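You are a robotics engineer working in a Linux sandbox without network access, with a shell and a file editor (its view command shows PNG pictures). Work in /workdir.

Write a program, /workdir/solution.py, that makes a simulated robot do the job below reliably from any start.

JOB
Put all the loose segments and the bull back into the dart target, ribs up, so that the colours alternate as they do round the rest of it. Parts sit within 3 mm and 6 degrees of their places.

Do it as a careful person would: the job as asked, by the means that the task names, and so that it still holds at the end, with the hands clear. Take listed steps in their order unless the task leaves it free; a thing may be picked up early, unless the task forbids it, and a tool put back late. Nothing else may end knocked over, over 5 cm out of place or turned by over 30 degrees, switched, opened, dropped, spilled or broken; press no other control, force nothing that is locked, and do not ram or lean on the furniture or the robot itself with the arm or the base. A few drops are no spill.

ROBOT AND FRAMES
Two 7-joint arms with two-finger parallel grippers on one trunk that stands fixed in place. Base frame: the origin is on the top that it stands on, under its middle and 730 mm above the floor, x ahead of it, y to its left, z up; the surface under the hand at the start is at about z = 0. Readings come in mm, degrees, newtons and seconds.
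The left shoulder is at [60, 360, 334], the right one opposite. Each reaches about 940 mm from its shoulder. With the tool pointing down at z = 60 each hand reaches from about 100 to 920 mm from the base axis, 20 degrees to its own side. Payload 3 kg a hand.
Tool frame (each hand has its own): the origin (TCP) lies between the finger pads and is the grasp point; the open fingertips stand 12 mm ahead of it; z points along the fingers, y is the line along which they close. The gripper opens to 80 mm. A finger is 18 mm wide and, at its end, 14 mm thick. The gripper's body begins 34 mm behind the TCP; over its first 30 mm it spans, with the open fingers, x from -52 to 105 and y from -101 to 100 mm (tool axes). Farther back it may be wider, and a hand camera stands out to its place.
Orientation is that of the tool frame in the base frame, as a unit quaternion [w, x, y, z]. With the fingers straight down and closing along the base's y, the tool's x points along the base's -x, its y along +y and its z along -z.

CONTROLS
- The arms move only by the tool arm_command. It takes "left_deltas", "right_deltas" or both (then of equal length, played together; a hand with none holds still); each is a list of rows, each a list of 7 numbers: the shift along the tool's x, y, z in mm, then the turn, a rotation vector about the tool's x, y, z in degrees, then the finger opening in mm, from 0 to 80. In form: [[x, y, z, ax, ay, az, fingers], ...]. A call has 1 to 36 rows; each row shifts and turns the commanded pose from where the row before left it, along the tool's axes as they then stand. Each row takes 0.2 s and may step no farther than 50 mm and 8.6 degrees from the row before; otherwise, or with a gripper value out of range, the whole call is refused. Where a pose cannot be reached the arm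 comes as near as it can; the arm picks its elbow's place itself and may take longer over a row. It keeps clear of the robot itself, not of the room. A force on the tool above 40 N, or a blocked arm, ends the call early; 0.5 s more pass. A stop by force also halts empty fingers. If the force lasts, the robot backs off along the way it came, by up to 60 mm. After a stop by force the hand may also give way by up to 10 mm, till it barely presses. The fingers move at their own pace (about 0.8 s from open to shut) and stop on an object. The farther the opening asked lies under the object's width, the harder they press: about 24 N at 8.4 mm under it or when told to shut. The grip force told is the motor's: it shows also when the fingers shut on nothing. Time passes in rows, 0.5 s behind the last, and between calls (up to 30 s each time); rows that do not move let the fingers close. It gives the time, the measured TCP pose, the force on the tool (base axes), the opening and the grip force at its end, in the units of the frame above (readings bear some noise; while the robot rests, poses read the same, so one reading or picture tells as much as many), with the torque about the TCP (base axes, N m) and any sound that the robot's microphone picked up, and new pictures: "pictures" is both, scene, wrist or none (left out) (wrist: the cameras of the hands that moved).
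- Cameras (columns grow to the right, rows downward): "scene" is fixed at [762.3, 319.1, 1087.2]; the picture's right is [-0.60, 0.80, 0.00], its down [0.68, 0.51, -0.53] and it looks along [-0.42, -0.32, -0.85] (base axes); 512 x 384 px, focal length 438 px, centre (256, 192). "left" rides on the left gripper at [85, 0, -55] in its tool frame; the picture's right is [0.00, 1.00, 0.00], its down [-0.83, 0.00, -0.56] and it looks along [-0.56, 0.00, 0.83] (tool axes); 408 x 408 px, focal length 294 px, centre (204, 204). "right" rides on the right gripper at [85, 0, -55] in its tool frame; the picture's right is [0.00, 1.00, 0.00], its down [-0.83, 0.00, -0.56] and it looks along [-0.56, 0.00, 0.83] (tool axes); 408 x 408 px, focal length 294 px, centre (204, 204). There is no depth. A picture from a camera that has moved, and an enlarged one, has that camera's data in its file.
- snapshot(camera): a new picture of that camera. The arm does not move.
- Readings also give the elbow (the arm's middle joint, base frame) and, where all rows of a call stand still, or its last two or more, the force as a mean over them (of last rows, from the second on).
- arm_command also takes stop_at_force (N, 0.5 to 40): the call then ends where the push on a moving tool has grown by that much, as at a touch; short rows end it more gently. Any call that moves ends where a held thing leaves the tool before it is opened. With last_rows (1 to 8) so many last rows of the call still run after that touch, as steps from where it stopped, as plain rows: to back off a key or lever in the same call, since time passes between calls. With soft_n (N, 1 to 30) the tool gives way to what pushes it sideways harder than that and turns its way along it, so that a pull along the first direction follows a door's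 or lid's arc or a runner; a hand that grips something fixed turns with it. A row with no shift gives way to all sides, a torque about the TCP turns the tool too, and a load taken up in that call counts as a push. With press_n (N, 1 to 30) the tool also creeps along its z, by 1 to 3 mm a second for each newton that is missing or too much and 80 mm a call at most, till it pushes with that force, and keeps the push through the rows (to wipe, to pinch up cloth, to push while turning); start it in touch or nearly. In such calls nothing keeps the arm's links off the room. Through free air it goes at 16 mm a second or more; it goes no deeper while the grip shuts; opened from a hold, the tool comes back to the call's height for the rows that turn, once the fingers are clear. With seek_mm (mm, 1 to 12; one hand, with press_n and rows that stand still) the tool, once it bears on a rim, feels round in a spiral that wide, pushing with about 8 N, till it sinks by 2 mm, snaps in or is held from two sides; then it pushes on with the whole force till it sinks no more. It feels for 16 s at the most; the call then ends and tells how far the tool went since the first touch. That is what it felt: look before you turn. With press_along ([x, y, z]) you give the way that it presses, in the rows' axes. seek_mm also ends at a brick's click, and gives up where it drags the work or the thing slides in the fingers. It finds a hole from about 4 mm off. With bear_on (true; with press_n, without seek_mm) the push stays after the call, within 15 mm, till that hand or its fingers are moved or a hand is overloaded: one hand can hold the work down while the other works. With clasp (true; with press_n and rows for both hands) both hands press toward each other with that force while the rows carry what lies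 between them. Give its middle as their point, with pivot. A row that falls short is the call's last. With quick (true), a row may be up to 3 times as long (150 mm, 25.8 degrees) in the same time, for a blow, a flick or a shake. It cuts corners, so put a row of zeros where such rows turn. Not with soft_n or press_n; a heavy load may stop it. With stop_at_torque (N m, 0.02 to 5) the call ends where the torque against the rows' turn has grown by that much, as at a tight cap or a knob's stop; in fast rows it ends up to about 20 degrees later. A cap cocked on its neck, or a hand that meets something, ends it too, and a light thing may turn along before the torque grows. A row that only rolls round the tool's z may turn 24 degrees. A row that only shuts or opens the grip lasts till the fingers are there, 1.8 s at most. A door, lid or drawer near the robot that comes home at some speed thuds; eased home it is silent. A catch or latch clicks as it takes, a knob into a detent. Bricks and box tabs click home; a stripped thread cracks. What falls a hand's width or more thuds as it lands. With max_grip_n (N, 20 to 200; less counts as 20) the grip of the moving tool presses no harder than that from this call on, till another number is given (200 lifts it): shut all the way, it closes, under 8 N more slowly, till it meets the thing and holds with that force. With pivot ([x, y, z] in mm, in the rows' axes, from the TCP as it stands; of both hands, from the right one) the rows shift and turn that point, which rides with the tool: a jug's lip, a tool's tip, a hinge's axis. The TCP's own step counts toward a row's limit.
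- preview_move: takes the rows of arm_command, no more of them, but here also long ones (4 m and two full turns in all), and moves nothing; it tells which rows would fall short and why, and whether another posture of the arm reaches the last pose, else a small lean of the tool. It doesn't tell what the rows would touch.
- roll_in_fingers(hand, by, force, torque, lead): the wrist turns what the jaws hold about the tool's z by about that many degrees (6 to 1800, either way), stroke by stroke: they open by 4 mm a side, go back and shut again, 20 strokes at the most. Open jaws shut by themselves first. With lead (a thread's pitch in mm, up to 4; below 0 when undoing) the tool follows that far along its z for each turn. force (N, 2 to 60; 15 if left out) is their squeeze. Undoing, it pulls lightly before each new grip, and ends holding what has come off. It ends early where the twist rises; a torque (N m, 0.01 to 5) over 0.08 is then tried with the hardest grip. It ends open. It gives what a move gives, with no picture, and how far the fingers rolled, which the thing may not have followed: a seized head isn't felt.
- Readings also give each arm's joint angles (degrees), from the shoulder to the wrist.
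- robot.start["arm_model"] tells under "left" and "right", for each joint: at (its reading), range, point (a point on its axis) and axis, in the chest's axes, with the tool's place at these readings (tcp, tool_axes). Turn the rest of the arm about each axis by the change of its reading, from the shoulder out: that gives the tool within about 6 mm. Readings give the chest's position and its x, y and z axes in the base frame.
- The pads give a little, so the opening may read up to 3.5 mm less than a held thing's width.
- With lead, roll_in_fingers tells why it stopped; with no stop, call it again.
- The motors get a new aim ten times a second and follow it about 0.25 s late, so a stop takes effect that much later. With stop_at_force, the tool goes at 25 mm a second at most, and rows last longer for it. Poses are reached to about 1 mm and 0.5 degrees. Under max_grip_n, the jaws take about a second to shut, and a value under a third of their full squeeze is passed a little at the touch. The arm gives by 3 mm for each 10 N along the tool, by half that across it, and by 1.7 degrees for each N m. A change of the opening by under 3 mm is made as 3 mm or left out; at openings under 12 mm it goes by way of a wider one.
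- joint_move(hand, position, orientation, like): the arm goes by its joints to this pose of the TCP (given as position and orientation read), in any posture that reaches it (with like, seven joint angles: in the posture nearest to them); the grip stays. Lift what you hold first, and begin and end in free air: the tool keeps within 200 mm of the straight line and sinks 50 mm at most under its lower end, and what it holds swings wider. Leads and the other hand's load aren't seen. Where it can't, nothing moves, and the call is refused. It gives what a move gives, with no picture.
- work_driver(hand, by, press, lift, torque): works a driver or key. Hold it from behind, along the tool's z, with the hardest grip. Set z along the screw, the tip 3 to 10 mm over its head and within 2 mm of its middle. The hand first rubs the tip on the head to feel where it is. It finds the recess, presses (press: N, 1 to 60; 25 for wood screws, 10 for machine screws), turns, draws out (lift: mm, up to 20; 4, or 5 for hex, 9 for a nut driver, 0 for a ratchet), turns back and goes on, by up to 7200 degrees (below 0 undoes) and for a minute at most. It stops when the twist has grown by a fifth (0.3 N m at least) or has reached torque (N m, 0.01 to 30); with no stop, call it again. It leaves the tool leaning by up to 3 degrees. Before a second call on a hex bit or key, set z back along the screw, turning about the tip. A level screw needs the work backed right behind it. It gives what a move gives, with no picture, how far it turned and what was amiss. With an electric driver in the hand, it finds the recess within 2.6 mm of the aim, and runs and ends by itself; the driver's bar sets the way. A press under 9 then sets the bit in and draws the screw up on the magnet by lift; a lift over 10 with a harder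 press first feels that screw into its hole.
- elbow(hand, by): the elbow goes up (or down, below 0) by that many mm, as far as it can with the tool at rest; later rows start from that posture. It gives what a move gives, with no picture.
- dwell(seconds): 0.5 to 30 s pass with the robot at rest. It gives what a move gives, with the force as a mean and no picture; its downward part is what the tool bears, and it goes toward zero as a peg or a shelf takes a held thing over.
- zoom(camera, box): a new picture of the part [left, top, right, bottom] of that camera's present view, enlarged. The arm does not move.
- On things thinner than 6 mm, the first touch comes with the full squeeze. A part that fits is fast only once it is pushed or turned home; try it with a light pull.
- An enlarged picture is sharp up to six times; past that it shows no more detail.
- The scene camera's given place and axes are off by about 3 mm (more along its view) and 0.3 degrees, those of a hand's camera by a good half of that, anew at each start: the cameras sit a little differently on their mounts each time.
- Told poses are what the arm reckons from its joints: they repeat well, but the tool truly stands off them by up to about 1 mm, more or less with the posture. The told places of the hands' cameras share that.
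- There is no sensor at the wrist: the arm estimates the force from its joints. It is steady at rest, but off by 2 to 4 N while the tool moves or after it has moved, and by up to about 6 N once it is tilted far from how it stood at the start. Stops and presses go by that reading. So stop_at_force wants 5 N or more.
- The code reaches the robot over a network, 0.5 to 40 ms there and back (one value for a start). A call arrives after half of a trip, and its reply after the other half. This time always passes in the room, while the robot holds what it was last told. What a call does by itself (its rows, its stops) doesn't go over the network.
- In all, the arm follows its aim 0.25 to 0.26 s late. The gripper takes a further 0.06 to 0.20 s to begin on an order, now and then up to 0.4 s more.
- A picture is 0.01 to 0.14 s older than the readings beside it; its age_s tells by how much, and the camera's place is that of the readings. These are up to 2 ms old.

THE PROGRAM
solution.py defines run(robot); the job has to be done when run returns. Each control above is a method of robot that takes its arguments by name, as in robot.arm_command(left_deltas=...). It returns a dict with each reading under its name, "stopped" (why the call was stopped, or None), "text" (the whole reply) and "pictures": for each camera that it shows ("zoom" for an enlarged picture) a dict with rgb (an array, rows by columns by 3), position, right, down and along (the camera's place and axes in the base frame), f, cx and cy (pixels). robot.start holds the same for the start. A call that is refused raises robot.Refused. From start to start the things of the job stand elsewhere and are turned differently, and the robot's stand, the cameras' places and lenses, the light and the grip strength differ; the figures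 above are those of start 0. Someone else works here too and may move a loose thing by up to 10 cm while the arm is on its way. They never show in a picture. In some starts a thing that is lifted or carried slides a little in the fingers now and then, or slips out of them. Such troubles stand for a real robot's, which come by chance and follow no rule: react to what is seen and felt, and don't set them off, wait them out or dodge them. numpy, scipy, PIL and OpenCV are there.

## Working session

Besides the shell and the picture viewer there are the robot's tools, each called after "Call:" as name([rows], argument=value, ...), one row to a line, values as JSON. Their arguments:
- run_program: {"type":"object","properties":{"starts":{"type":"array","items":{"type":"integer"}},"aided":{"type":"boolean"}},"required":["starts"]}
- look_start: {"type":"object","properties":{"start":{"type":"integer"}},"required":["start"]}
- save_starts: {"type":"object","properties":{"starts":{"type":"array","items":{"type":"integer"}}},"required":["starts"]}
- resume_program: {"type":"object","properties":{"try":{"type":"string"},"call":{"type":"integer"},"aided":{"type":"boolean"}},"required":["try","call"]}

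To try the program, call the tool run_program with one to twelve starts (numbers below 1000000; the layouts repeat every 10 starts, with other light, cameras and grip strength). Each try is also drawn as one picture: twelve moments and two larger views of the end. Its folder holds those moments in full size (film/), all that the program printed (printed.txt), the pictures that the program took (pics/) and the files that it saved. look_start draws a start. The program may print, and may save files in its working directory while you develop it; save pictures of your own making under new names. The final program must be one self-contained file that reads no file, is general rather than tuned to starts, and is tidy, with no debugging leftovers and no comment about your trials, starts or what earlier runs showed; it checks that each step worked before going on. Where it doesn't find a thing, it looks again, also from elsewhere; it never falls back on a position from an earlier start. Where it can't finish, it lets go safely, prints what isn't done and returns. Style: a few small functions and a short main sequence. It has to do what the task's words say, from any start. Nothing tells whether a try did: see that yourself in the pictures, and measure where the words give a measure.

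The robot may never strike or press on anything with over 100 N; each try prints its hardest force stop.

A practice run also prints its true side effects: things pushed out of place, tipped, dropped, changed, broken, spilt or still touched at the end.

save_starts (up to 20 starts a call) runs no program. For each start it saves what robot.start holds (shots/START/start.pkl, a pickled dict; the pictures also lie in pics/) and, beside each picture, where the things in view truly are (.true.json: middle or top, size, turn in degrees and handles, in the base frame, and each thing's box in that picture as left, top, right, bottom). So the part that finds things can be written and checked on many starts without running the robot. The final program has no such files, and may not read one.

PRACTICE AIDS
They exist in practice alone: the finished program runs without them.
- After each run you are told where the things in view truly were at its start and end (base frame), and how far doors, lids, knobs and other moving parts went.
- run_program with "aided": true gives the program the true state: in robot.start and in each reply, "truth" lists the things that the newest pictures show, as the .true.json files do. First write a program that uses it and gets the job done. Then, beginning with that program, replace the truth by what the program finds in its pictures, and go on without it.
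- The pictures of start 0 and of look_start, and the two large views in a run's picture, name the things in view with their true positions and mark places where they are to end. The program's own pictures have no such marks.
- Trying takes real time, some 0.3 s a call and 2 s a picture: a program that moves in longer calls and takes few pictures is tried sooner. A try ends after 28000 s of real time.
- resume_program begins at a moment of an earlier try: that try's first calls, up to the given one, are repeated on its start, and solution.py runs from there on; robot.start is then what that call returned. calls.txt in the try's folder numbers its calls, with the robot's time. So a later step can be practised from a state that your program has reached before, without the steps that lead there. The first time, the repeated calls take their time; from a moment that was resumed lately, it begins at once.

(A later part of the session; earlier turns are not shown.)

View /workdir/pics/a.png

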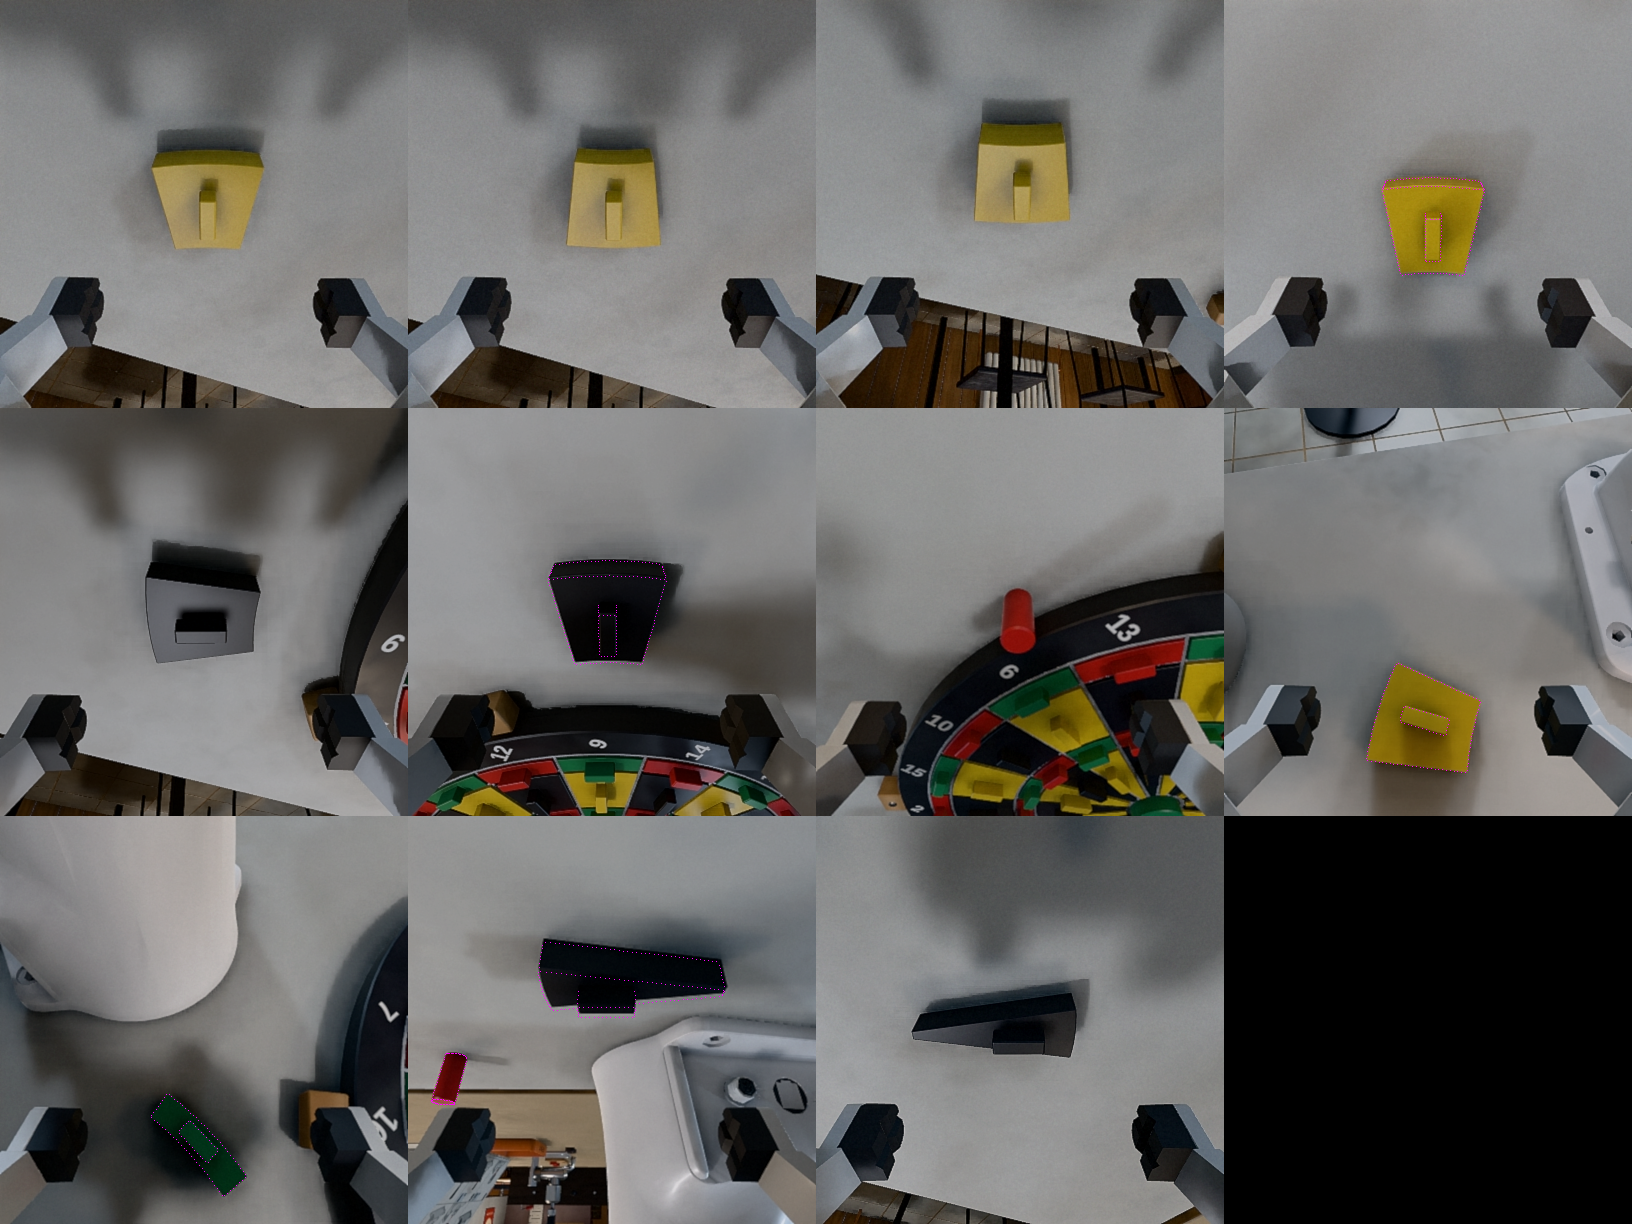

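```bash
cd /workdir; ls; wc -l src/*.py dev/*.py; cat build.sh; cat src/a_base.py src/b_chain.py src/c_arm.py
```

```text
build.sh
dev
lib0.py
lib1.py
mont.py
montage.py
pics
runs
shots
solution.py
src
start0
   67 src/a_base.py
  103 src/b_chain.py
  170 src/c_arm.py
  128 src/d_shapes.py
  237 src/e_vision.py
  114 src/f_plan.py
  218 src/g_job.py
   26 dev/boardfit.py
   58 dev/boardfit2.py
   30 dev/coarse.py
   24 dev/common.py
   23 dev/crops.py
   48 dev/debug.py
   80 dev/kin.py
   16 dev/overlay.py
   15 dev/pads.py
   21 dev/pads2.py
   21 dev/pole.py
   21 dev/pole2.py
    9 dev/probe.py
   41 dev/reach.py
   47 dev/reach2.py
   73 dev/shape.py
   13 dev/show.py
   24 dev/survey.py
    9 dev/t.py
 1636 total
#!/bin/bash
cd /workdir; if [ "$1" = final ]; then cat src/*.py > solution.py; else cat src/*.py dev/debug.py > solution.py; fi; python -c "import ast;ast.parse(open('/workdir/solution.py').read())"; wc -l solution.py
"""Puts the loose segments and the bull back into the dart target.

Lengths are in mm and angles in degrees. A pose is a 4 x 4 matrix, in the base frame unless said otherwise.
"""
from dataclasses import dataclass, field

import cv2
import numpy as np
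from numpy.linalg import inv, norm
from scipy.ndimage import map_coordinates
from scipy.signal import fftconvolve
from scipy.spatial.transform import Rotation


# ---------------------------------------------------------------- poses

def shift(x=0.0, y=0.0, z=0.0):
    pose = np.eye(4)
    pose[:3, 3] = x, y, z
    return pose


def turn(x=0.0, y=0.0, z=0.0):
    """The pose that turns by this rotation vector."""
    pose = np.eye(4)
    pose[:3, :3] = cv2.Rodrigues(np.radians([x, y, z]))[0]
    return pose


def turn_of(pose):
    return Rotation.from_matrix(pose[..., :3, :3]).as_rotvec(degrees=True)


def heading(pose):
    return np.degrees(np.arctan2(pose[..., 1, 0], pose[..., 0, 0]))


def standing(x, y, z, yaw):
    return shift(x, y, z) @ turn(z=yaw)


def pointing_down(yaw, lean):
    """A tool that points down, with its camera toward yaw, and leans its fingers that way."""
    return turn(z=yaw) @ turn(x=180) @ turn(y=lean)


def moved(pose, points):
    return points @ np.swapaxes(pose[..., :3, :3], -1, -2) + pose[..., None, :3, 3]


def unit(vectors):
    return vectors / (norm(vectors, axis=-1, keepdims=True) + 1e-12)


def apart(a, b):
    """The level distance between two poses."""
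    return norm(a[:2, 3] - b[:2, 3])


def gap(a, b):
    """The least distance between two sets of balls (x, y, z, radius)."""
    b = np.swapaxes(b, -1, -2)
    p, q = a[..., :3], b[..., :3, :]
    squares = (p * p).sum(-1, keepdims=True) + (q * q).sum(-2, keepdims=True) - 2 * p @ q
    return (np.sqrt(abs(squares)) - a[..., 3:] - b[..., 3:, :]).min((-1, -2))


# ---------------------------------------------------------------- the robot's shape

# Balls (x, y, z, radius) round a hand in the tool's frame, round an arm's foot, and round the pole between the arms.
HAND = np.array([(0, y, -60, 29) for y in (-75, -38, 0, 38, 75)] + [(0, y, -88, 30) for y in (-75, -38, 38, 75)]
                + [(x, y, z, 3) for x in (-30, 30) for y in (-101, 101) for z in (-34, -100)]
                + [(-52, y, z, 2) for y in (-20, 20) for z in (-40, -75)] + [(0, y, 3, 4) for y in (-47, 47)]
                + [(88, 0, -58, 22), (55, 0, -75, 14), (-38, 0, -50, 20), (-38, 0, -68, 20)]
                + [(0, y, -125, 28) for y in (-68, 68)] + [(0, 0, -z, 48) for z in (120, 160, 200, 245)], float)
FOOT = np.array([(0, 0, 10, 74), (0, 0, 50, 68), (0, 0, 95, 62), (-60, 0, 75, 58)]
                + [(0, 0, z, 57) for z in (140, 185, 230, 280, 334)]
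                + [(x, y, 25, 55) for x in (-50, -100) for y in (-42, 42)], float)
POLE = np.array([(0, 0, 15, 70), (0, 0, 45, 68)] + [(x, 0, 105, 33) for x in (-80, -45, -10, 25, 60)]
                + [(16 - 0.2 * z, 0, z, 23) for z in range(150, 900, 30)], float)
FROM_ARMS, FROM_POLE = 41, 9
ROOM = np.array([(-330, -830), (900, 900)])      # the arms keep between these corners
# Points on the side of the gripper's body and camera that may come near the table, in the tool's frame.
UNDERSIDE = np.array([(x, y, z) for x in (-24, 24) for y in range(-100, 101, 10) for z in (-34, -50, -65)]
                     + [(x, y, z) for x, near in ((-52, -34), (70, -36), (105, -43)) for y in (-20, -7, 7, 20)
                        for z in (near, near - 15, near - 30)], float)
CAMERA, SIGHT = np.array([85, 0, -55]), unit(np.array([-0.56, 0, 0.83]))


class Chain:
    """An arm's kinematics, and its shape as balls. Joint angles come in rows, one for each posture."""

    def __init__(self, start, name):
        model, chest = start["arm_model"][name], np.array(start["chest position"])
        self.at, self.limits = np.array(model["at"]), np.array(model["range"]).T
        self.limits[0, 3] = 30                     # the elbow is straight there
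        self.points, self.axes = np.array(model["point"]) + chest, unit(np.array(model["axis"]))
        self.tool = shift(*(model["tcp"] + chest))
        self.tool[:3, :3] = Rotation.from_matrix(np.transpose(model["tool_axes"])).as_matrix()
        self.shoulder, self.mirror = self.points[0], self.axes[0, 2]
        self.foot = FOOT + [*self.shoulder[:2], 0, 0]

    def forward(self, q):
        """The tool's poses, and each joint's point and axis."""
        angles = np.radians(np.atleast_2d(q) - self.at)[..., None, None]
        cross = np.cross(np.eye(3), self.axes[:, None])
        steps = np.tile(np.eye(4), (len(angles), 7, 1, 1))
        steps[..., :3, :3] += np.sin(angles) * cross + (1 - np.cos(angles)) * (cross @ cross)
        steps[..., :3, 3:] = (np.eye(3) - steps[..., :3, :3]) @ self.points[..., None]
        for joint in range(1, 7):
            steps[:, joint] = steps[:, joint - 1] @ steps[:, joint]
        axes = (steps[..., :3, :3] @ self.axes[..., None])[..., 0]
        return steps[:, -1] @ self.tool, moved(steps, self.points[:, None])[:, :, 0], axes

    def inverse(self, poses, q):
        """The postures near q that reach the poses, and whether they do."""
        for _ in range(25):
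            tool, points, axes = self.forward(q)
            miss = np.c_[(poses - tool)[..., :3, 3] / 300, np.radians(turn_of(poses @ inv(tool)))]
            rates = np.concatenate([np.cross(axes, tool[:, None, :3, 3] - points) / 300, axes], 2)
            square = np.swapaxes(rates, 1, 2) @ rates + 1e-3 * np.eye(6)
            step = np.degrees(rates @ np.linalg.solve(square, miss[..., None]))[..., 0]
            q = np.clip(q + step / np.maximum(1, abs(step).max(1, keepdims=True) / 25), *self.limits)
            if abs(step).max() < 0.01:
                break
        return q, norm(miss, axis=1) < 0.003

    def guesses(self, poses, swing):
        """Rough postures for the poses, with the elbow swung out by that much."""
        wrist = poses[:, :3, 3] - 240 * poses[:, :3, 2] - self.shoulder
        q = np.tile([0.0, 10, swing, 130, 0, 40, 0], (len(poses), 1))
        q[:, 0] = self.mirror * np.degrees(np.arctan2(wrist[:, 1], wrist[:, 0])) - swing
        tool, _, axes = self.forward(q)
        roll, middle = np.sign(axes[:, 6, 2]) * (heading(poses) - heading(tool)), self.limits[:, 6].mean()
        q[:, 6] = (roll - middle + 180) % 360 - 180 + middle
        return q

    def balls(self, q):
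        """The balls round the upper arm, the elbow and forearm, the wrist, and the hand."""
        tool, points, axes = self.forward(q)
        shoulder, upper, elbow, wrist = np.swapaxes(points[:, 1:5], 0, 1)
        ahead, side = axes[:, 4] * self.mirror, axes[:, 5] * self.mirror
        links = ([(shoulder + k * axes[:, 1], 58) for k in (-72, 72)]
                 + [(shoulder + k * (upper - shoulder), 58) for k in (0.2, 0.4, 0.6)],
                 [(shoulder + 0.8 * (upper - shoulder), 58)] + [(elbow + k * axes[:, 3], 58) for k in (-55, 55)]
                 + [(wrist - back * ahead + out * side, radius) for back, out, radius in
                    ((330, 0, 58), (270, 0, 58), (215, 20, 50), (160, 60, 36), (110, 75, 34), (60, 80, 38))],
                 [(wrist + 78 * side, 52), (wrist, 54)],
                 zip(np.swapaxes(moved(tool, HAND[:, :3]), 0, 1), HAND[:, 3]))
        return [np.stack([np.c_[at, np.full(len(at), radius)] for at, radius in link], 1) for link in links]

    def clearance(self, q, other):
        """The room to spare from the arm itself, the other arm's balls, the pole and the surroundings."""
        upper, fore, wrist, hand = self.balls(q)
        far = np.concatenate([wrist, hand], 1)
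        outer = np.concatenate([fore, far], 1)
        whole = np.concatenate([upper, outer], 1)
        inside = np.minimum(whole[..., :2] - ROOM[0], ROOM[1] - whole[..., :2]) - whole[..., 3:]
        return np.min([gap(whole, other) - FROM_ARMS, gap(outer, self.foot) - FROM_ARMS, gap(whole, POLE) - FROM_POLE,
                       gap(far, upper) - FROM_ARMS, gap(hand[:, :-4], fore) - 10, inside.min((1, 2)),
                       (fore[..., 2] - fore[..., 3]).min(1) - 60, (wrist[..., 2] - wrist[..., 3]).min(1) - 60], 0)

    def strain(self, q, other):
        """How awkward the postures are; infinite where they are of no use."""
        slack = np.minimum(q - self.limits[0], self.limits[1] - q)
        room = self.clearance(q, other)
        strain = ((np.clip(25 - slack, 0, None) / 12) ** 2).sum(1) + (np.clip(25 - room, 0, None) / 12) ** 2
        return np.where((slack.min(1) > 5.5) & (room > 0), strain + ((q[:, [2, 4]] / 70) ** 2).sum(1), np.inf)


# ---------------------------------------------------------------- moving an arm

PARKED = np.array([28.0, -55, -45, 135, -35, 90, 20])
OVER_ALL = 46                                      # nothing on the table or the board stands as high as this


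class Trouble(Exception):
    """A step didn't work."""


def finger_points(opening):
    """Points round the ends of both fingers, in the tool's frame."""
    return np.array([(x, side * (opening / 2 + y), z) for x in (-9, 0, 9) for side in (-1, 1) for y in (0, 7, 14)
                     for z in (12, 0, -12, -24)])


class Arm(Chain):
    """An arm of the robot. `aim` is its commanded pose, `pose` the measured one."""

    def __init__(self, robot, name):
        super().__init__(robot.start, name)
        self.robot, self.name, self.other = robot, name, None
        self.random = np.random.default_rng(0)
        self.opening, self.load, self.mounts = 80, np.empty((0, 3)), []
        self.note(robot.start)
        self.aim = self.pose

    def note(self, reply):
        self.q, self.width = np.array(reply[self.name + "_joint angles"]), reply[self.name + "_grip_width"]
        self.pose = shift(*reply[self.name + "_position"])
        self.pose[:3, :3] = Rotation.from_quat(np.roll(reply[self.name + "_orientation"], -1)).as_matrix()

    def call(self, control, goal, **arguments):
        """Runs a control and tells whether the tool got to the goal."""
        try:
            reply = getattr(self.robot, control)(**arguments)
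        except self.robot.Refused as refusal:
            raise Trouble(f"{control} was refused: {refusal}") from None
        self.note(reply)
        miss = inv(goal) @ self.pose
        arrived = not reply["stopped"] and norm(miss[:3, 3]) < 3 and norm(turn_of(miss)) < 2
        self.aim = goal if arrived else self.pose
        return arrived

    def slide(self, goal, opening=None, step=25, **options):
        """Moves the tool along a straight line."""
        self.opening = self.opening if opening is None else opening
        way = inv(self.aim) @ goal
        count = min(36, int(max(norm(way[:3, 3]) / step, norm(turn_of(way)) / 6)) + 1)
        poses = [shift(*k * way[:3, 3]) @ turn(*k * turn_of(way)) for k in np.linspace(0, 1, count + 1)]
        steps = inv(poses[:-1]) @ poses[1:]
        rows = np.c_[steps[:, :3, 3], turn_of(steps), np.full(count, self.opening)].tolist()
        return self.call("arm_command", goal, **{self.name + "_deltas": rows}, **options)

    def touch(self, goal):
        """Moves slowly, and no farther than to a touch."""
        return self.slide(goal, step=3, stop_at_force=5)

    def seek(self):
        """Presses downward and feels round till what the fingers hold sinks."""
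        self.call("arm_command", self.aim, **{self.name + "_deltas": [[0] * 6 + [self.opening]] * 3}, press_n=6,
                  seek_mm=4, press_along=(-self.pose[2, :3]).tolist())
        self.aim = self.pose

    def grip(self, opening):
        self.slide(self.aim, opening)

    def body(self, q):
        return np.vstack([link[0] for link in self.balls(q)] + [self.foot])

    def postures(self, poses, lift=0):
        """For each pose the least strain to work there, and the posture for it `lift` higher up."""
        other, count = self.other.body(PARKED), len(poses)
        q = np.vstack([self.guesses(poses, swing) for swing in (0, -45, 45)])
        strain, poses = np.zeros(len(q)), np.tile(poses, (3, 1, 1))
        for height in sorted({0, lift}):
            alive = np.isfinite(strain)
            if alive.any():
                q[alive], reached = self.inverse(shift(z=height) @ poses[alive], q[alive])
                strain[alive] = np.where(reached, np.maximum(strain[alive], self.strain(q[alive], other)), np.inf)
        best = strain.reshape(3, count).argmin(0) * count + np.arange(count)
        return strain[best], q[best]

    def levelled(self, q, ends, shares, rise=0):
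        """The postures near q whose tool has the height and lean that lie at these shares between two poses."""
        tool = self.forward(q)[0]
        wanted = ends[0, 2] + shares[:, None] * (ends[1, 2] - ends[0, 2])
        up = unit(wanted[:, :3])
        axis = np.cross(up, tool[:, 2, :3])
        angle = np.arctan2(norm(axis, axis=1), (up * tool[:, 2, :3]).sum(1))
        tool[:, :3, :3] = tool[:, :3, :3] @ Rotation.from_rotvec(unit(axis) * angle[:, None]).as_matrix()
        tool[:, 2, 3] = wanted[:, 3] + rise
        return self.inverse(tool, q)[0]

    def leg(self, start, end):
        """Postures that lead from one posture to another without touching anything, or None."""
        ends, other = self.forward([start, end])[0], self.other.body(self.other.q)
        points = np.vstack([UNDERSIDE, finger_points(self.opening), self.load])
        floor = min(OVER_ALL, moved(ends, points)[..., 2].min() - 3)
        least = min(0, self.clearance([start, end], other).min() - 1)
        for count in (1, 2, 3, 5):
            shares = np.linspace(0, 1, count + 1)
            stops = self.levelled(start + shares[:, None] * (end - start), ends, shares)
            stops[0], stops[-1] = start, end
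            q = np.vstack([np.linspace(a, b, int(abs(b - a).max() / 4) + 3) for a, b in zip(stops, stops[1:])])
            tool = self.forward(q)[0]
            steady = tool[:, 2, 3].max() < ends[:, 2, 3].max() + 15 and (tool[:, 2, :3] @ ends[0, 2, :3]).min() > 0.99
            if (moved(tool, points)[..., 2].min() > floor and (steady or not len(self.load))
                    and self.clearance(q, other).min() > least):
                return list(stops[1:])
        return None

    def route(self, goal):
        """The direct way to a posture or, failing that, one by way of a posture farther and farther off it."""
        direct, ends = self.leg(self.q, goal), self.forward([self.q, goal])[0]
        if direct:
            return direct
        for spread in np.linspace(8, 60, 120):
            middle = np.clip((self.q + goal) / 2 + self.random.normal(0, spread, (1, 7)), *self.limits)
            middle = self.levelled(middle, ends, np.array([0.5]), self.random.uniform(0, 4 * spread))
            if np.isfinite(self.strain(middle, self.other.body(self.other.q))[0]):
                first = self.leg(self.q, middle[0])
                second = first and self.leg(middle[0], goal)
                if second:
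                    return first + second
        raise Trouble(f"the {self.name} arm finds no clear way")

    def travel(self, q, pose=None):
        """Goes to a posture by the joints, after parking the other arm. Short stages keep to the way that was checked."""
        if q is not PARKED:
            self.other.park()
        stops = [self.q] + self.route(q)
        for stop in np.vstack([np.linspace(a, b, int(abs(b - a)[:6].max() / 35) + 2)[1:] for a, b in zip(stops, stops[1:])]):
            goal = pose if pose is not None and np.array_equal(stop, q) else self.forward(stop)[0][0]
            if not self.call("joint_move", goal, hand=self.name, position=goal[:3, 3].tolist(), like=stop.tolist(),
                             orientation=np.roll(Rotation.from_matrix(goal[:3, :3]).as_quat(), 1).tolist()):
                raise Trouble(f"the {self.name} arm was stopped on its way")
            if len(self.load) and self.width < 4:
                raise Trouble("the part slipped out")

    def park(self):
        if abs(self.q - PARKED).max() > 8:
            self.travel(PARKED)

    def view(self):
        """A picture by the hand's camera, whose true place on the hand is told by where it sees the finger pads."""
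        view = View(self.robot.snapshot(camera=self.name)["pictures"][self.name])
        if self.width > 79.5:
            pads, found = fit(view, lambda *_: PADS, self.pose, (3, 3, 3, 0.2, 0.2, 0.2), 4, signed=True)
            if found > 0.7 or not self.mounts:
                self.mounts.append(inv(pads) @ view.camera)
        if self.mounts:
            view.place(self.pose @ np.median(self.mounts, 0))
        view.hide_fingers(self.pose, self.width)
        view.hide_balls(np.vstack([self.foot, self.other.foot, POLE]))
        return view

    def peer(self, point, distance, lean=34):
        """Takes a picture of a point from that far off. At a lean of 34 the camera looks straight down."""
        options = np.array([(yaw, lean + more) for yaw in range(0, 360, 30) for more in (0, -14, 14)])
        back = shift(*-(CAMERA + distance * SIGHT))
        poses = np.array([shift(*point) @ pointing_down(*option) @ back for option in options])
        strain, q = self.postures(poses)
        best = np.argmin(strain + abs(options[:, 1] - lean) / 7)
        if not np.isfinite(strain[best]):
            raise Trouble(f"the {self.name} camera can't get there")
        self.travel(q[best], poses[best])
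        return self.view()
```

```bash
cd /workdir; cat src/d_shapes.py src/e_vision.py
```

```text
# ---------------------------------------------------------------- the board and its parts

SECTOR = 18
RIM, WALL_TOP, CELL_FLOOR, BODY, RIB_TOP = 224, 22, 8, 16, 26
ROUND_WALLS = ((9.5, 1.05), (23.1, 1.6), (106, 1), (124, 1), (179, 1), (197, 1))     # radius, half the thickness


def arc(radius, first, last, count):
    angles = np.radians(np.linspace(first, last, count))
    return radius * np.c_[np.cos(angles), np.sin(angles)]


def box(x, y):
    return np.array([(x, -y), (x, y), (-x, y), (-x, -y)], float) / 2


def at_height(outline, z):
    return np.c_[outline, np.full(len(outline), z)]


def subdivided(outline, step=2.0):
    return np.vstack([np.linspace(a, b, int(norm(b - a) / step) + 1, endpoint=False)
                      for a, b in zip(outline, np.roll(outline, -1, 0))])


class Shape:
    """A kind of part, made of upright prisms. Its origin lies under the middle of the rib, and x points outward."""

    def __init__(self, name, prisms, seat=0.0, grips=()):
        self.name, self.seat, self.round = name, seat, not seat
        self.grips = grips or range(0, 360, 45)    # the tool's yaws at which the fingers fit between the ribs
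        self.prisms = [(subdivided(outline), low, high) for outline, low, high in prisms]
        self.corners = [np.vstack([at_height(outline, low), at_height(outline, high)]) for outline, low, high in prisms]
        self.handle, self.height = prisms[-1][0], prisms[-1][2]
        self.middle = (np.vstack(self.corners).min(0) + np.vstack(self.corners).max(0)) / 2

    def span(self, yaw):
        """How wide the rib is in this direction."""
        return np.ptp(self.handle @ arc(1, yaw, yaw, 1)[0])

    def edges(self, view, pose):
        """Points on the edges that the camera sees, the directions of these, and which points lie on the outline."""
        eye, found = moved(inv(pose), view.eye[None])[0], []
        for index, (outline, low, high) in enumerate(self.prisms):
            along = at_height(unit(np.roll(outline, -1, 0) - outline), 0)
            middles = (outline + np.roll(outline, -1, 0)) / 2
            facing = np.cross(eye - at_height(middles, 0), along)[:, 2] > 0
            sets = [(at_height(middles, z)[facing | seen], along[facing | seen], (facing != seen)[facing | seen])
                    for z, seen in ((low, eye[2] < low), (high, eye[2] > high))[index:]]
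            limb = facing != np.roll(facing, 1)
            upright = limb | facing & ((along * np.roll(along, 1, 0)).sum(1) < 0.8)
            sets += [(at_height(outline[upright], z), np.tile([0, 0, 1.0], (upright.sum(), 1)), limb[upright])
                     for z in np.arange(low + 2, high - 1, 2)]
            points, directions, outer = (np.concatenate(column) for column in zip(*sets))
            covered = np.zeros(len(points), bool)
            if len(self.prisms) > 1:
                covered = view.within(moved(pose, points), moved(pose, self.corners[1 - index]))
            hidden = covered & ((eye[2] > BODY) == (index == 0))
            found.append((points[~hidden], directions[~hidden], (outer & ~covered)[~hidden]))
        return [np.concatenate(column) for column in zip(*found)]


def segment(name, inner, outer, seat, rib, grips):
    outside, inside = (SECTOR / 2 - np.degrees(np.arcsin(1.55 / radius)) for radius in (outer, inner))
    body = np.vstack([arc(outer, -outside, outside, 7), arc(inner, inside, -inside, 5)]) - [seat, 0]
    return Shape(name, [(body, 0, BODY), (box(*rib), BODY, RIB_TOP)], seat, grips)


def cylinder(name, radius, height):
    return Shape(name, [(arc(radius, 0, 345, 24), 0, height)])


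NARROW = segment("narrow segment", 25.3, 104.5, 76.5, (24, 8), (90, 270))
SHORT = segment("short ring segment", 107.5, 122.5, 115, (8, 20), (90, 270))
WIDE = segment("wide segment", 125.5, 177.5, 151.5, (24, 8), (0, 90, 180, 270))
LONG = segment("long ring segment", 180.5, 195.5, 188, (8, 20), (0, 90, 180, 270))
RING, PLUG, BLOCK = cylinder("bull ring", 20.9, 26), cylinder("bull plug", 7.8, 36), cylinder("block", 17, 22)
SHAPES = {"yellow": (NARROW, WIDE), "black": (NARROW, WIDE), "green": (SHORT, LONG, RING), "red": (SHORT, LONG, PLUG)}


def wall_edges():
    """Points on both edges of the walls' tops, and directions that have the wall on their left."""
    points, directions = [], []
    for side in (1, -1):
        for radius, half in ROUND_WALLS:
            outward = at_height(arc(1, -5.5, 5.5, 1 + int(radius / 28)), 0)
            points.append(outward * (radius + side * half))
            directions.append(side * np.cross([0, 0, 1], outward))
        radii = np.r_[34:102:7, 112, 118, 130:176:7, 185, 191]
        points.append(moved(turn(z=SECTOR / 2), np.c_[radii, np.full(len(radii), -side), 0 * radii]))
        directions.append(np.tile(side * turn(z=SECTOR / 2)[:3, 0], (len(radii), 1)))
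    turns = np.array([turn(z=angle) for angle in range(0, 360, SECTOR)])
    return (moved(turns, np.vstack(points)).reshape(-1, 3) + [0, 0, WALL_TOP],
            moved(turns, np.vstack(directions)).reshape(-1, 3))


def pad_edges():
    """The like for the dark pads of the wide open fingers, in the tool's frame."""
    ends = np.array([[(-8.8, 41, -5.5), (-8.8, 47.8, -5.5)], [(-7.8, 48.8, -5.5), (7.8, 48.8, -5.5)],
                     [(8.8, 49.7, -4.5), (8.8, 49.7, 8.3)], [(8.8, 48.7, 9.3), (8.8, 41, 9.3)]])
    points = np.linspace(ends[:, 0], ends[:, 1], 8).reshape(-1, 3)
    directions = np.tile(unit(ends[:, 1] - ends[:, 0]), (8, 1))
    return np.vstack([points * [1, -1, 1], points]), np.vstack([directions * [1, -1, 1], -directions]), np.ones(64, bool)


WALLS, PADS = wall_edges(), pad_edges()


@dataclass(eq=False)
class Thing:
    """A part or a block where it was last seen, or a cell and the part that belongs in it."""
    shape: Shape
    colour: str
    pose: np.ndarray
    score: float = 0.0
    failed: list = field(default_factory=list)

    def __str__(self):
        return f"{self.colour} {self.shape.name} at {self.pose[0, 3]:.0f}, {self.pose[1, 3]:.0f}"

    @property
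    def middle(self):
        return moved(self.pose, self.shape.middle[None])[0]

    def like(self, other):
        return self.shape is other.shape and self.colour == other.colour


# ---------------------------------------------------------------- seeing

STEPS = np.array([shift(*step) for step in 0.1 * np.eye(3)] + [turn(*step) for step in 0.1 * np.eye(3)])


def sample(image, pixels):
    return cv2.remap(image, pixels.astype(np.float32), None, cv2.INTER_CUBIC)


def slopes(image):
    smooth = cv2.GaussianBlur(np.sqrt(image + 4), (0, 0), 0.6)
    return [np.gradient(smooth, axis=axis) for axis in (1, 0)]


class View:
    """A picture with its camera. `free` marks the pixels that the robot doesn't cover."""

    def __init__(self, picture):
        camera = shift(*picture["position"])
        camera[:3, :3] = Rotation.from_matrix([picture["right"], picture["down"], picture["along"]]).as_matrix().T
        self.place(camera)
        self.f, self.centre = picture["f"], np.array([picture["cx"], picture["cy"]]) - 0.5
        rgb = picture["rgb"].astype(np.float32)
        grey = (rgb.max(2) < 1.6 * rgb.min(2)) & (rgb.sum(2) >= np.median(rgb.sum(2)))
        white = np.median(rgb[grey], 0) + 1 if grey.any() else np.ones(3, np.float32)
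        self.rgb = rgb * (white.mean() / white)
        self.free = np.ones(rgb.shape[:2], np.uint8)
        self.slopes, self.pale_slopes = slopes(self.rgb), slopes(self.rgb.min(2))
        self.tints = self.find_tints()

    def place(self, camera):
        self.camera, self.eye, self.axes = camera, camera[:3, 3], camera[:3, :3].T

    def find_tints(self):
        """How much each pixel looks like each colour: about 1 on such a part, 0 on the table."""
        smooth = cv2.GaussianBlur(self.rgb, (0, 0), 0.7)
        red, green, blue = np.moveaxis(smooth / (smooth.sum(2, keepdims=True) + 50), 2, 0)
        tints = {"red": (red - green - 1.5 * abs(green - blue)) / 0.18,
                 "green": (np.minimum(green - red, 3 * (green - blue) + 0.06) - 0.02) / 0.08,
                 "yellow": (np.minimum(red, green) - blue - 0.09) / 0.14,
                 "wood": np.minimum(np.minimum(red - green, green - blue), 0.26 - abs(green - blue)) / 0.08}
        coloured = cv2.dilate(np.max([tints[colour] for colour in ("red", "green", "yellow")], 0), np.ones((3, 3)))
        light = smooth.mean(2) + 8
        size = int(np.clip(90 * self.f / self.eye[2], 31, 201))
        dark = np.log(cv2.morphologyEx(light, cv2.MORPH_CLOSE, np.ones((size, size))) / light)
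        black = np.clip((dark - 0.35) / 0.6, 0, 1.6) * np.clip(2.5 - 2 * coloured, 0, 1)
        return {colour: np.clip(tint, 0, 1) for colour, tint in tints.items()} | {"black": black}

    def depth(self, points):
        return (points - self.eye) @ self.axes[2]

    def project(self, points):
        local = (points - self.eye) @ self.axes.T
        return self.centre + self.f * local[..., :2] / np.maximum(local[..., 2:], 1)

    def ground(self, pixel, z):
        """The point at height z that a pixel shows."""
        ray = np.r_[(pixel - self.centre) / self.f, 1] @ self.axes
        return self.eye + ray * (z - self.eye[2]) / min(ray[2], -1e-3)

    def paint(self, image, points, value, corner=(0, 0), grow=0):
        """Fills the part of an image that the hull of these points covers."""
        hull = cv2.convexHull(np.clip(16 * (self.project(points) - corner), -1e5, 1e5).astype(np.int32))
        cv2.fillConvexPoly(image, hull, value, shift=4)
        if grow:
            cv2.polylines(image, [hull], True, value, 2 * grow, shift=4)
        return image

    def lookup(self, mask, points):
        pixels = self.project(points).astype(np.float32).reshape(1, -1, 2)
        return cv2.remap(mask, pixels, None, cv2.INTER_NEAREST).reshape(points.shape[:-1])

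    def within(self, points, hull):
        return self.lookup(self.paint(np.zeros_like(self.free), hull, 1, grow=1), points) > 0

    def hide_fingers(self, tool, width):
        for side in (-1, 1):
            for rings in (((9.5, 9, 0.5, 15), (-6, 9, 0.5, 15)), ((-5, 9, 8, 16), (-45, 12, 12, 32))):
                corners = [(x, side * (width / 2 + y), z) for z, half, *ys in rings for x in (-half, half) for y in ys]
                self.paint(self.free, moved(tool, np.array(corners)), 0, grow=2)

    def hide_balls(self, balls):
        for ball, depth in zip(balls, self.depth(balls[:, :3])):
            if depth > ball[3] + 30:
                rim = arc(ball[3], 0, 330, 12) @ np.linalg.svd((ball[:3] - self.eye)[None])[2][1:]
                self.paint(self.free, ball[:3] + rim, 0)


def fit(view, edges, pose, spread, reach, signed=False):
    """Moves a model till its edges lie on those in the picture. Gives its pose and the share of its outline found.

    spread says how far the pose may be off along and about each of its axes, and reach how far to look, in mm.
    Signed edges have something pale on their left.
    """
    first, prior, score = pose, np.diag(1 / np.square(spread)), 0.0
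    scale = view.f / max(view.depth(pose[:3, 3]), 100)
    for span in np.geomspace(max(reach * scale, 2), 1.5, 7):
        points, directions, outer = edges(view, pose)
        pixels = view.project(moved(pose, points))
        along = view.project(moved(pose, points + directions)) - pixels
        seen = (view.lookup(view.free, moved(pose, points)) > 0) & (norm(along, axis=1) > 0.2 * scale)
        if (seen & outer).sum() < 10:
            return pose, 0.0
        points, outer, pixels, across = points[seen], outer[seen], pixels[seen], unit(along[seen]) @ [[0, -1], [1, 0]]
        offsets = np.linspace(-span, span, 31)
        lines = pixels[:, None] + offsets[:, None] * across[:, None]
        du, dv = (np.atleast_3d(sample(image, lines)) for image in (view.pale_slopes if signed else view.slopes))
        change = du * across[:, :1, None] + dv * across[:, 1:, None]
        strength = np.clip(change[..., 0], 0, None) if signed else norm(change, axis=2)
        best = (strength * np.exp(-0.3 * (offsets / span) ** 2)).argmax(1)
        peak = strength[np.arange(len(best)), best]
        weight = np.clip(peak / 0.5, 0, 1) ** 2 * (best > 0) * (best < 30) * np.where(outer, 1, 0.4)
        rates = ((view.project(moved(pose @ STEPS, points)) - pixels) * across).sum(2).T / 0.1
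        drift, step = inv(first) @ pose, np.zeros(6)
        for _ in range(6):
            close = 1 / (1 + ((offsets[best] - rates @ step) / max(span / 3, 0.6)) ** 2)
            weighted = rates.T * weight * close
            step = np.linalg.solve(weighted @ rates + prior,
                                   weighted @ offsets[best] - prior @ np.r_[drift[:3, 3], turn_of(drift)])
        pose, score = pose @ shift(*step[:3]) @ turn(*step[3:]), (weight * close)[outer].mean()
    return pose, score


def rough_board(view):
    """The pose of the board, with x along a yellow sector, from the ten-fold pattern of its colours."""
    step = 3.0
    x, y = np.meshgrid(np.arange(-100, 900, step), np.arange(-900, 900, step), indexing="ij")
    pixels = view.project(np.stack([x, y, np.full_like(x, WALL_TOP)], -1))
    u, v = np.meshgrid(*[np.arange(-66, 67) * step] * 2, indexing="ij")
    radius, wave = np.hypot(u, v), np.exp(10j * np.arctan2(v, u))
    single = (abs(radius - 70) < 34) | (abs(radius - WIDE.seat) < 26)
    ring = (abs(radius - SHORT.seat) < 8) | (abs(radius - LONG.seat) < 8)
    match = (fftconvolve(sample(view.tints["yellow"], pixels), wave * single, "same")
             + fftconvolve(sample(view.tints["green"] - view.tints["red"], pixels), wave * ring, "same"))
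    best = np.unravel_index(abs(match).argmax(), match.shape)
    return standing(x[best], y[best], 0, np.angle(match[best], deg=True) / 10), abs(match[best])


def fit_board(view, pose, reach):
    """Fits the walls' edges, but for those on the camera's side, which the parts in front of them cover."""
    rays = moved(inv(pose), view.eye[None]) - WALLS[0]
    bare = np.cross(rays, WALLS[1])[:, 2] < 0.3 * rays[:, 2]
    edges = WALLS[0][bare], WALLS[1][bare], bare[bare]
    return fit(view, lambda *_: edges, pose, (5, 5, 3, 0.5, 0.5, 2), reach, signed=True)


def best_match(view, colour, shape, poses, reach):
    """Of these poses the one whose silhouette matches the colour best, shifted by up to `reach`, and how well."""
    middles = moved(poses, shape.middle[None])[:, 0]
    scale = view.f / view.depth(middles[0])
    shrink, slack = min(1, 1 / scale), int(reach * scale) + 1
    half = int((norm(shape.corners[0] - shape.middle, axis=1).max() + 9) * scale)
    corner = np.round(view.project(middles[0])) - half
    window = np.stack(np.meshgrid(*[np.arange(-slack, 2 * half + slack)] * 2), -1) + corner

    def outlines(image):
        image = cv2.resize(image.astype(np.float32), None, fx=shrink, fy=shrink, interpolation=cv2.INTER_AREA)
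        return cv2.GaussianBlur(image, (0, 0), 1) - 0.9 * cv2.GaussianBlur(image, (0, 0), 4)

    free = sample(view.free, window)
    patch, best = outlines(sample(view.tints[colour], window) * free), (-1.0, poses[0])
    for pose, middle in zip(poses, middles):
        silhouette = np.zeros((2 * half, 2 * half), np.uint8)
        for corners in shape.corners:
            view.paint(silhouette, moved(pose, corners), 1, corner)
        silhouette *= free[slack:-slack, slack:-slack]
        _, score, _, at = cv2.minMaxLoc(cv2.matchTemplate(patch, outlines(silhouette), cv2.TM_CCORR_NORMED))
        if score > best[0] and silhouette.any():
            found = view.ground(view.project(middle) + np.array(at) / shrink - slack, middle[2])
            best = score, shift(*found - middle) @ pose
    return best


def contrast(view, colour, shape, pose):
    """How much more a part's silhouette shows of its colour than the band round it."""
    zones, scale = np.zeros_like(view.free), view.f / view.depth(pose[:3, 3])
    for zone, grow in ((1, int(4 * scale) + 2), (2, 0)):
        for corners in shape.corners:
            view.paint(zones, moved(pose, corners), zone, grow=grow)
    band, inside = (view.tints[colour][zones * view.free == zone] for zone in (1, 2))
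    return (inside.mean() - band.mean()) / max(inside.mean(), 1) if len(band) and len(inside) else 0.0


def identify(view, colour, pixel):
    """The part on the table that explains the blob at this pixel best."""
    guesses, parts = [], []
    for shape in SHAPES[colour]:
        x, y, _ = view.ground(pixel, shape.middle[2])
        for yaws in [[0]] if shape.round else np.arange(0, 360, 10).reshape(6, -1):
            poses = np.array([standing(x, y, 0, yaw) @ shift(*-shape.middle[:2]) for yaw in yaws])
            guesses.append((*best_match(view, colour, shape, poses, 12), shape))
    best = max(guess[0] for guess in guesses)
    for match, pose, shape in guesses:
        if match > max(0.9 * best, 0.5):
            pose, found = fit(view, shape.edges, pose, (2, 2, 1, 0.3, 0.3, 5), 2)
            match = best_match(view, colour, shape, pose[None], 1)[0]
            score = match ** 2 * np.sqrt(found) * contrast(view, colour, shape, pose)
            parts.append(Thing(shape, colour, standing(*pose[:2, 3], 0, heading(pose)), score))
    return max(parts, key=lambda part: part.score, default=None)


def blobs(view, colour, cut, z):
    """The middles of the patches of a colour that are about as large as a part and don't reach into `cut`."""
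    patches = cv2.morphologyEx((view.tints[colour] > 0.5) * view.free, cv2.MORPH_OPEN, np.ones((3, 3)))
    count, labels, stats, middles = cv2.connectedComponentsWithStats(patches)
    for label in set(range(1, count)) - set(labels[cut]):
        depth = view.depth(view.ground(middles[label], z))
        if depth < 800 and 100 < stats[label, cv2.CC_STAT_AREA] * (depth / view.f) ** 2 < 6000:
            yield middles[label]


def things_on_table(view, board):
    """The loose parts that a view shows whole, and the blocks round the board."""
    free = view.free.copy()
    cut = cv2.erode(free, np.ones((3, 3)), borderValue=0) == 0
    view.paint(view.free, moved(board, np.vstack([at_height(arc(RIM, 0, 355, 72), z) for z in (0, WALL_TOP)])), 0, grow=2)
    blocks = [Thing(BLOCK, "wood", shift(*view.ground(pixel, 18)[:2]), 1) for pixel in blobs(view, "wood", cut, 18)]
    parts = [identify(view, colour, pixel) for colour in SHAPES for pixel in blobs(view, colour, cut, 13)]
    view.free = free
    return ([block for block in blocks if apart(block.pose, board) < RIM + 25]
            + [part for part in parts if part and part.score > 0.25 and apart(part.pose, board) > RIM + 3])


def empty_cells(view, board):
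    """The cells that lack their part. A black one is taken to be empty along with the coloured ones of its sector."""
    def empty(cell):
        return view.lookup(view.tints[cell.colour], moved(cell.pose, cell.shape.corners[0] * [0.8, 0.8, 0] + [0, 0, BODY])).mean() < 0.3

    floor = board @ shift(z=CELL_FLOOR)
    cells = [cell for cell in (Thing(RING, "green", floor), Thing(PLUG, "red", floor)) if empty(cell)]
    for number in range(360 // SECTOR):
        colours = ("black", "red") if number % 2 else ("yellow", "green")
        sector = [Thing(shape, colour, floor @ turn(z=number * SECTOR) @ shift(shape.seat))
                  for shape, colour in zip((NARROW, SHORT, WIDE, LONG), 2 * colours)]
        if empty(sector[1]):
            cells += [cell for cell in sector if cell.colour == "black" or empty(cell)]
    return cells
```

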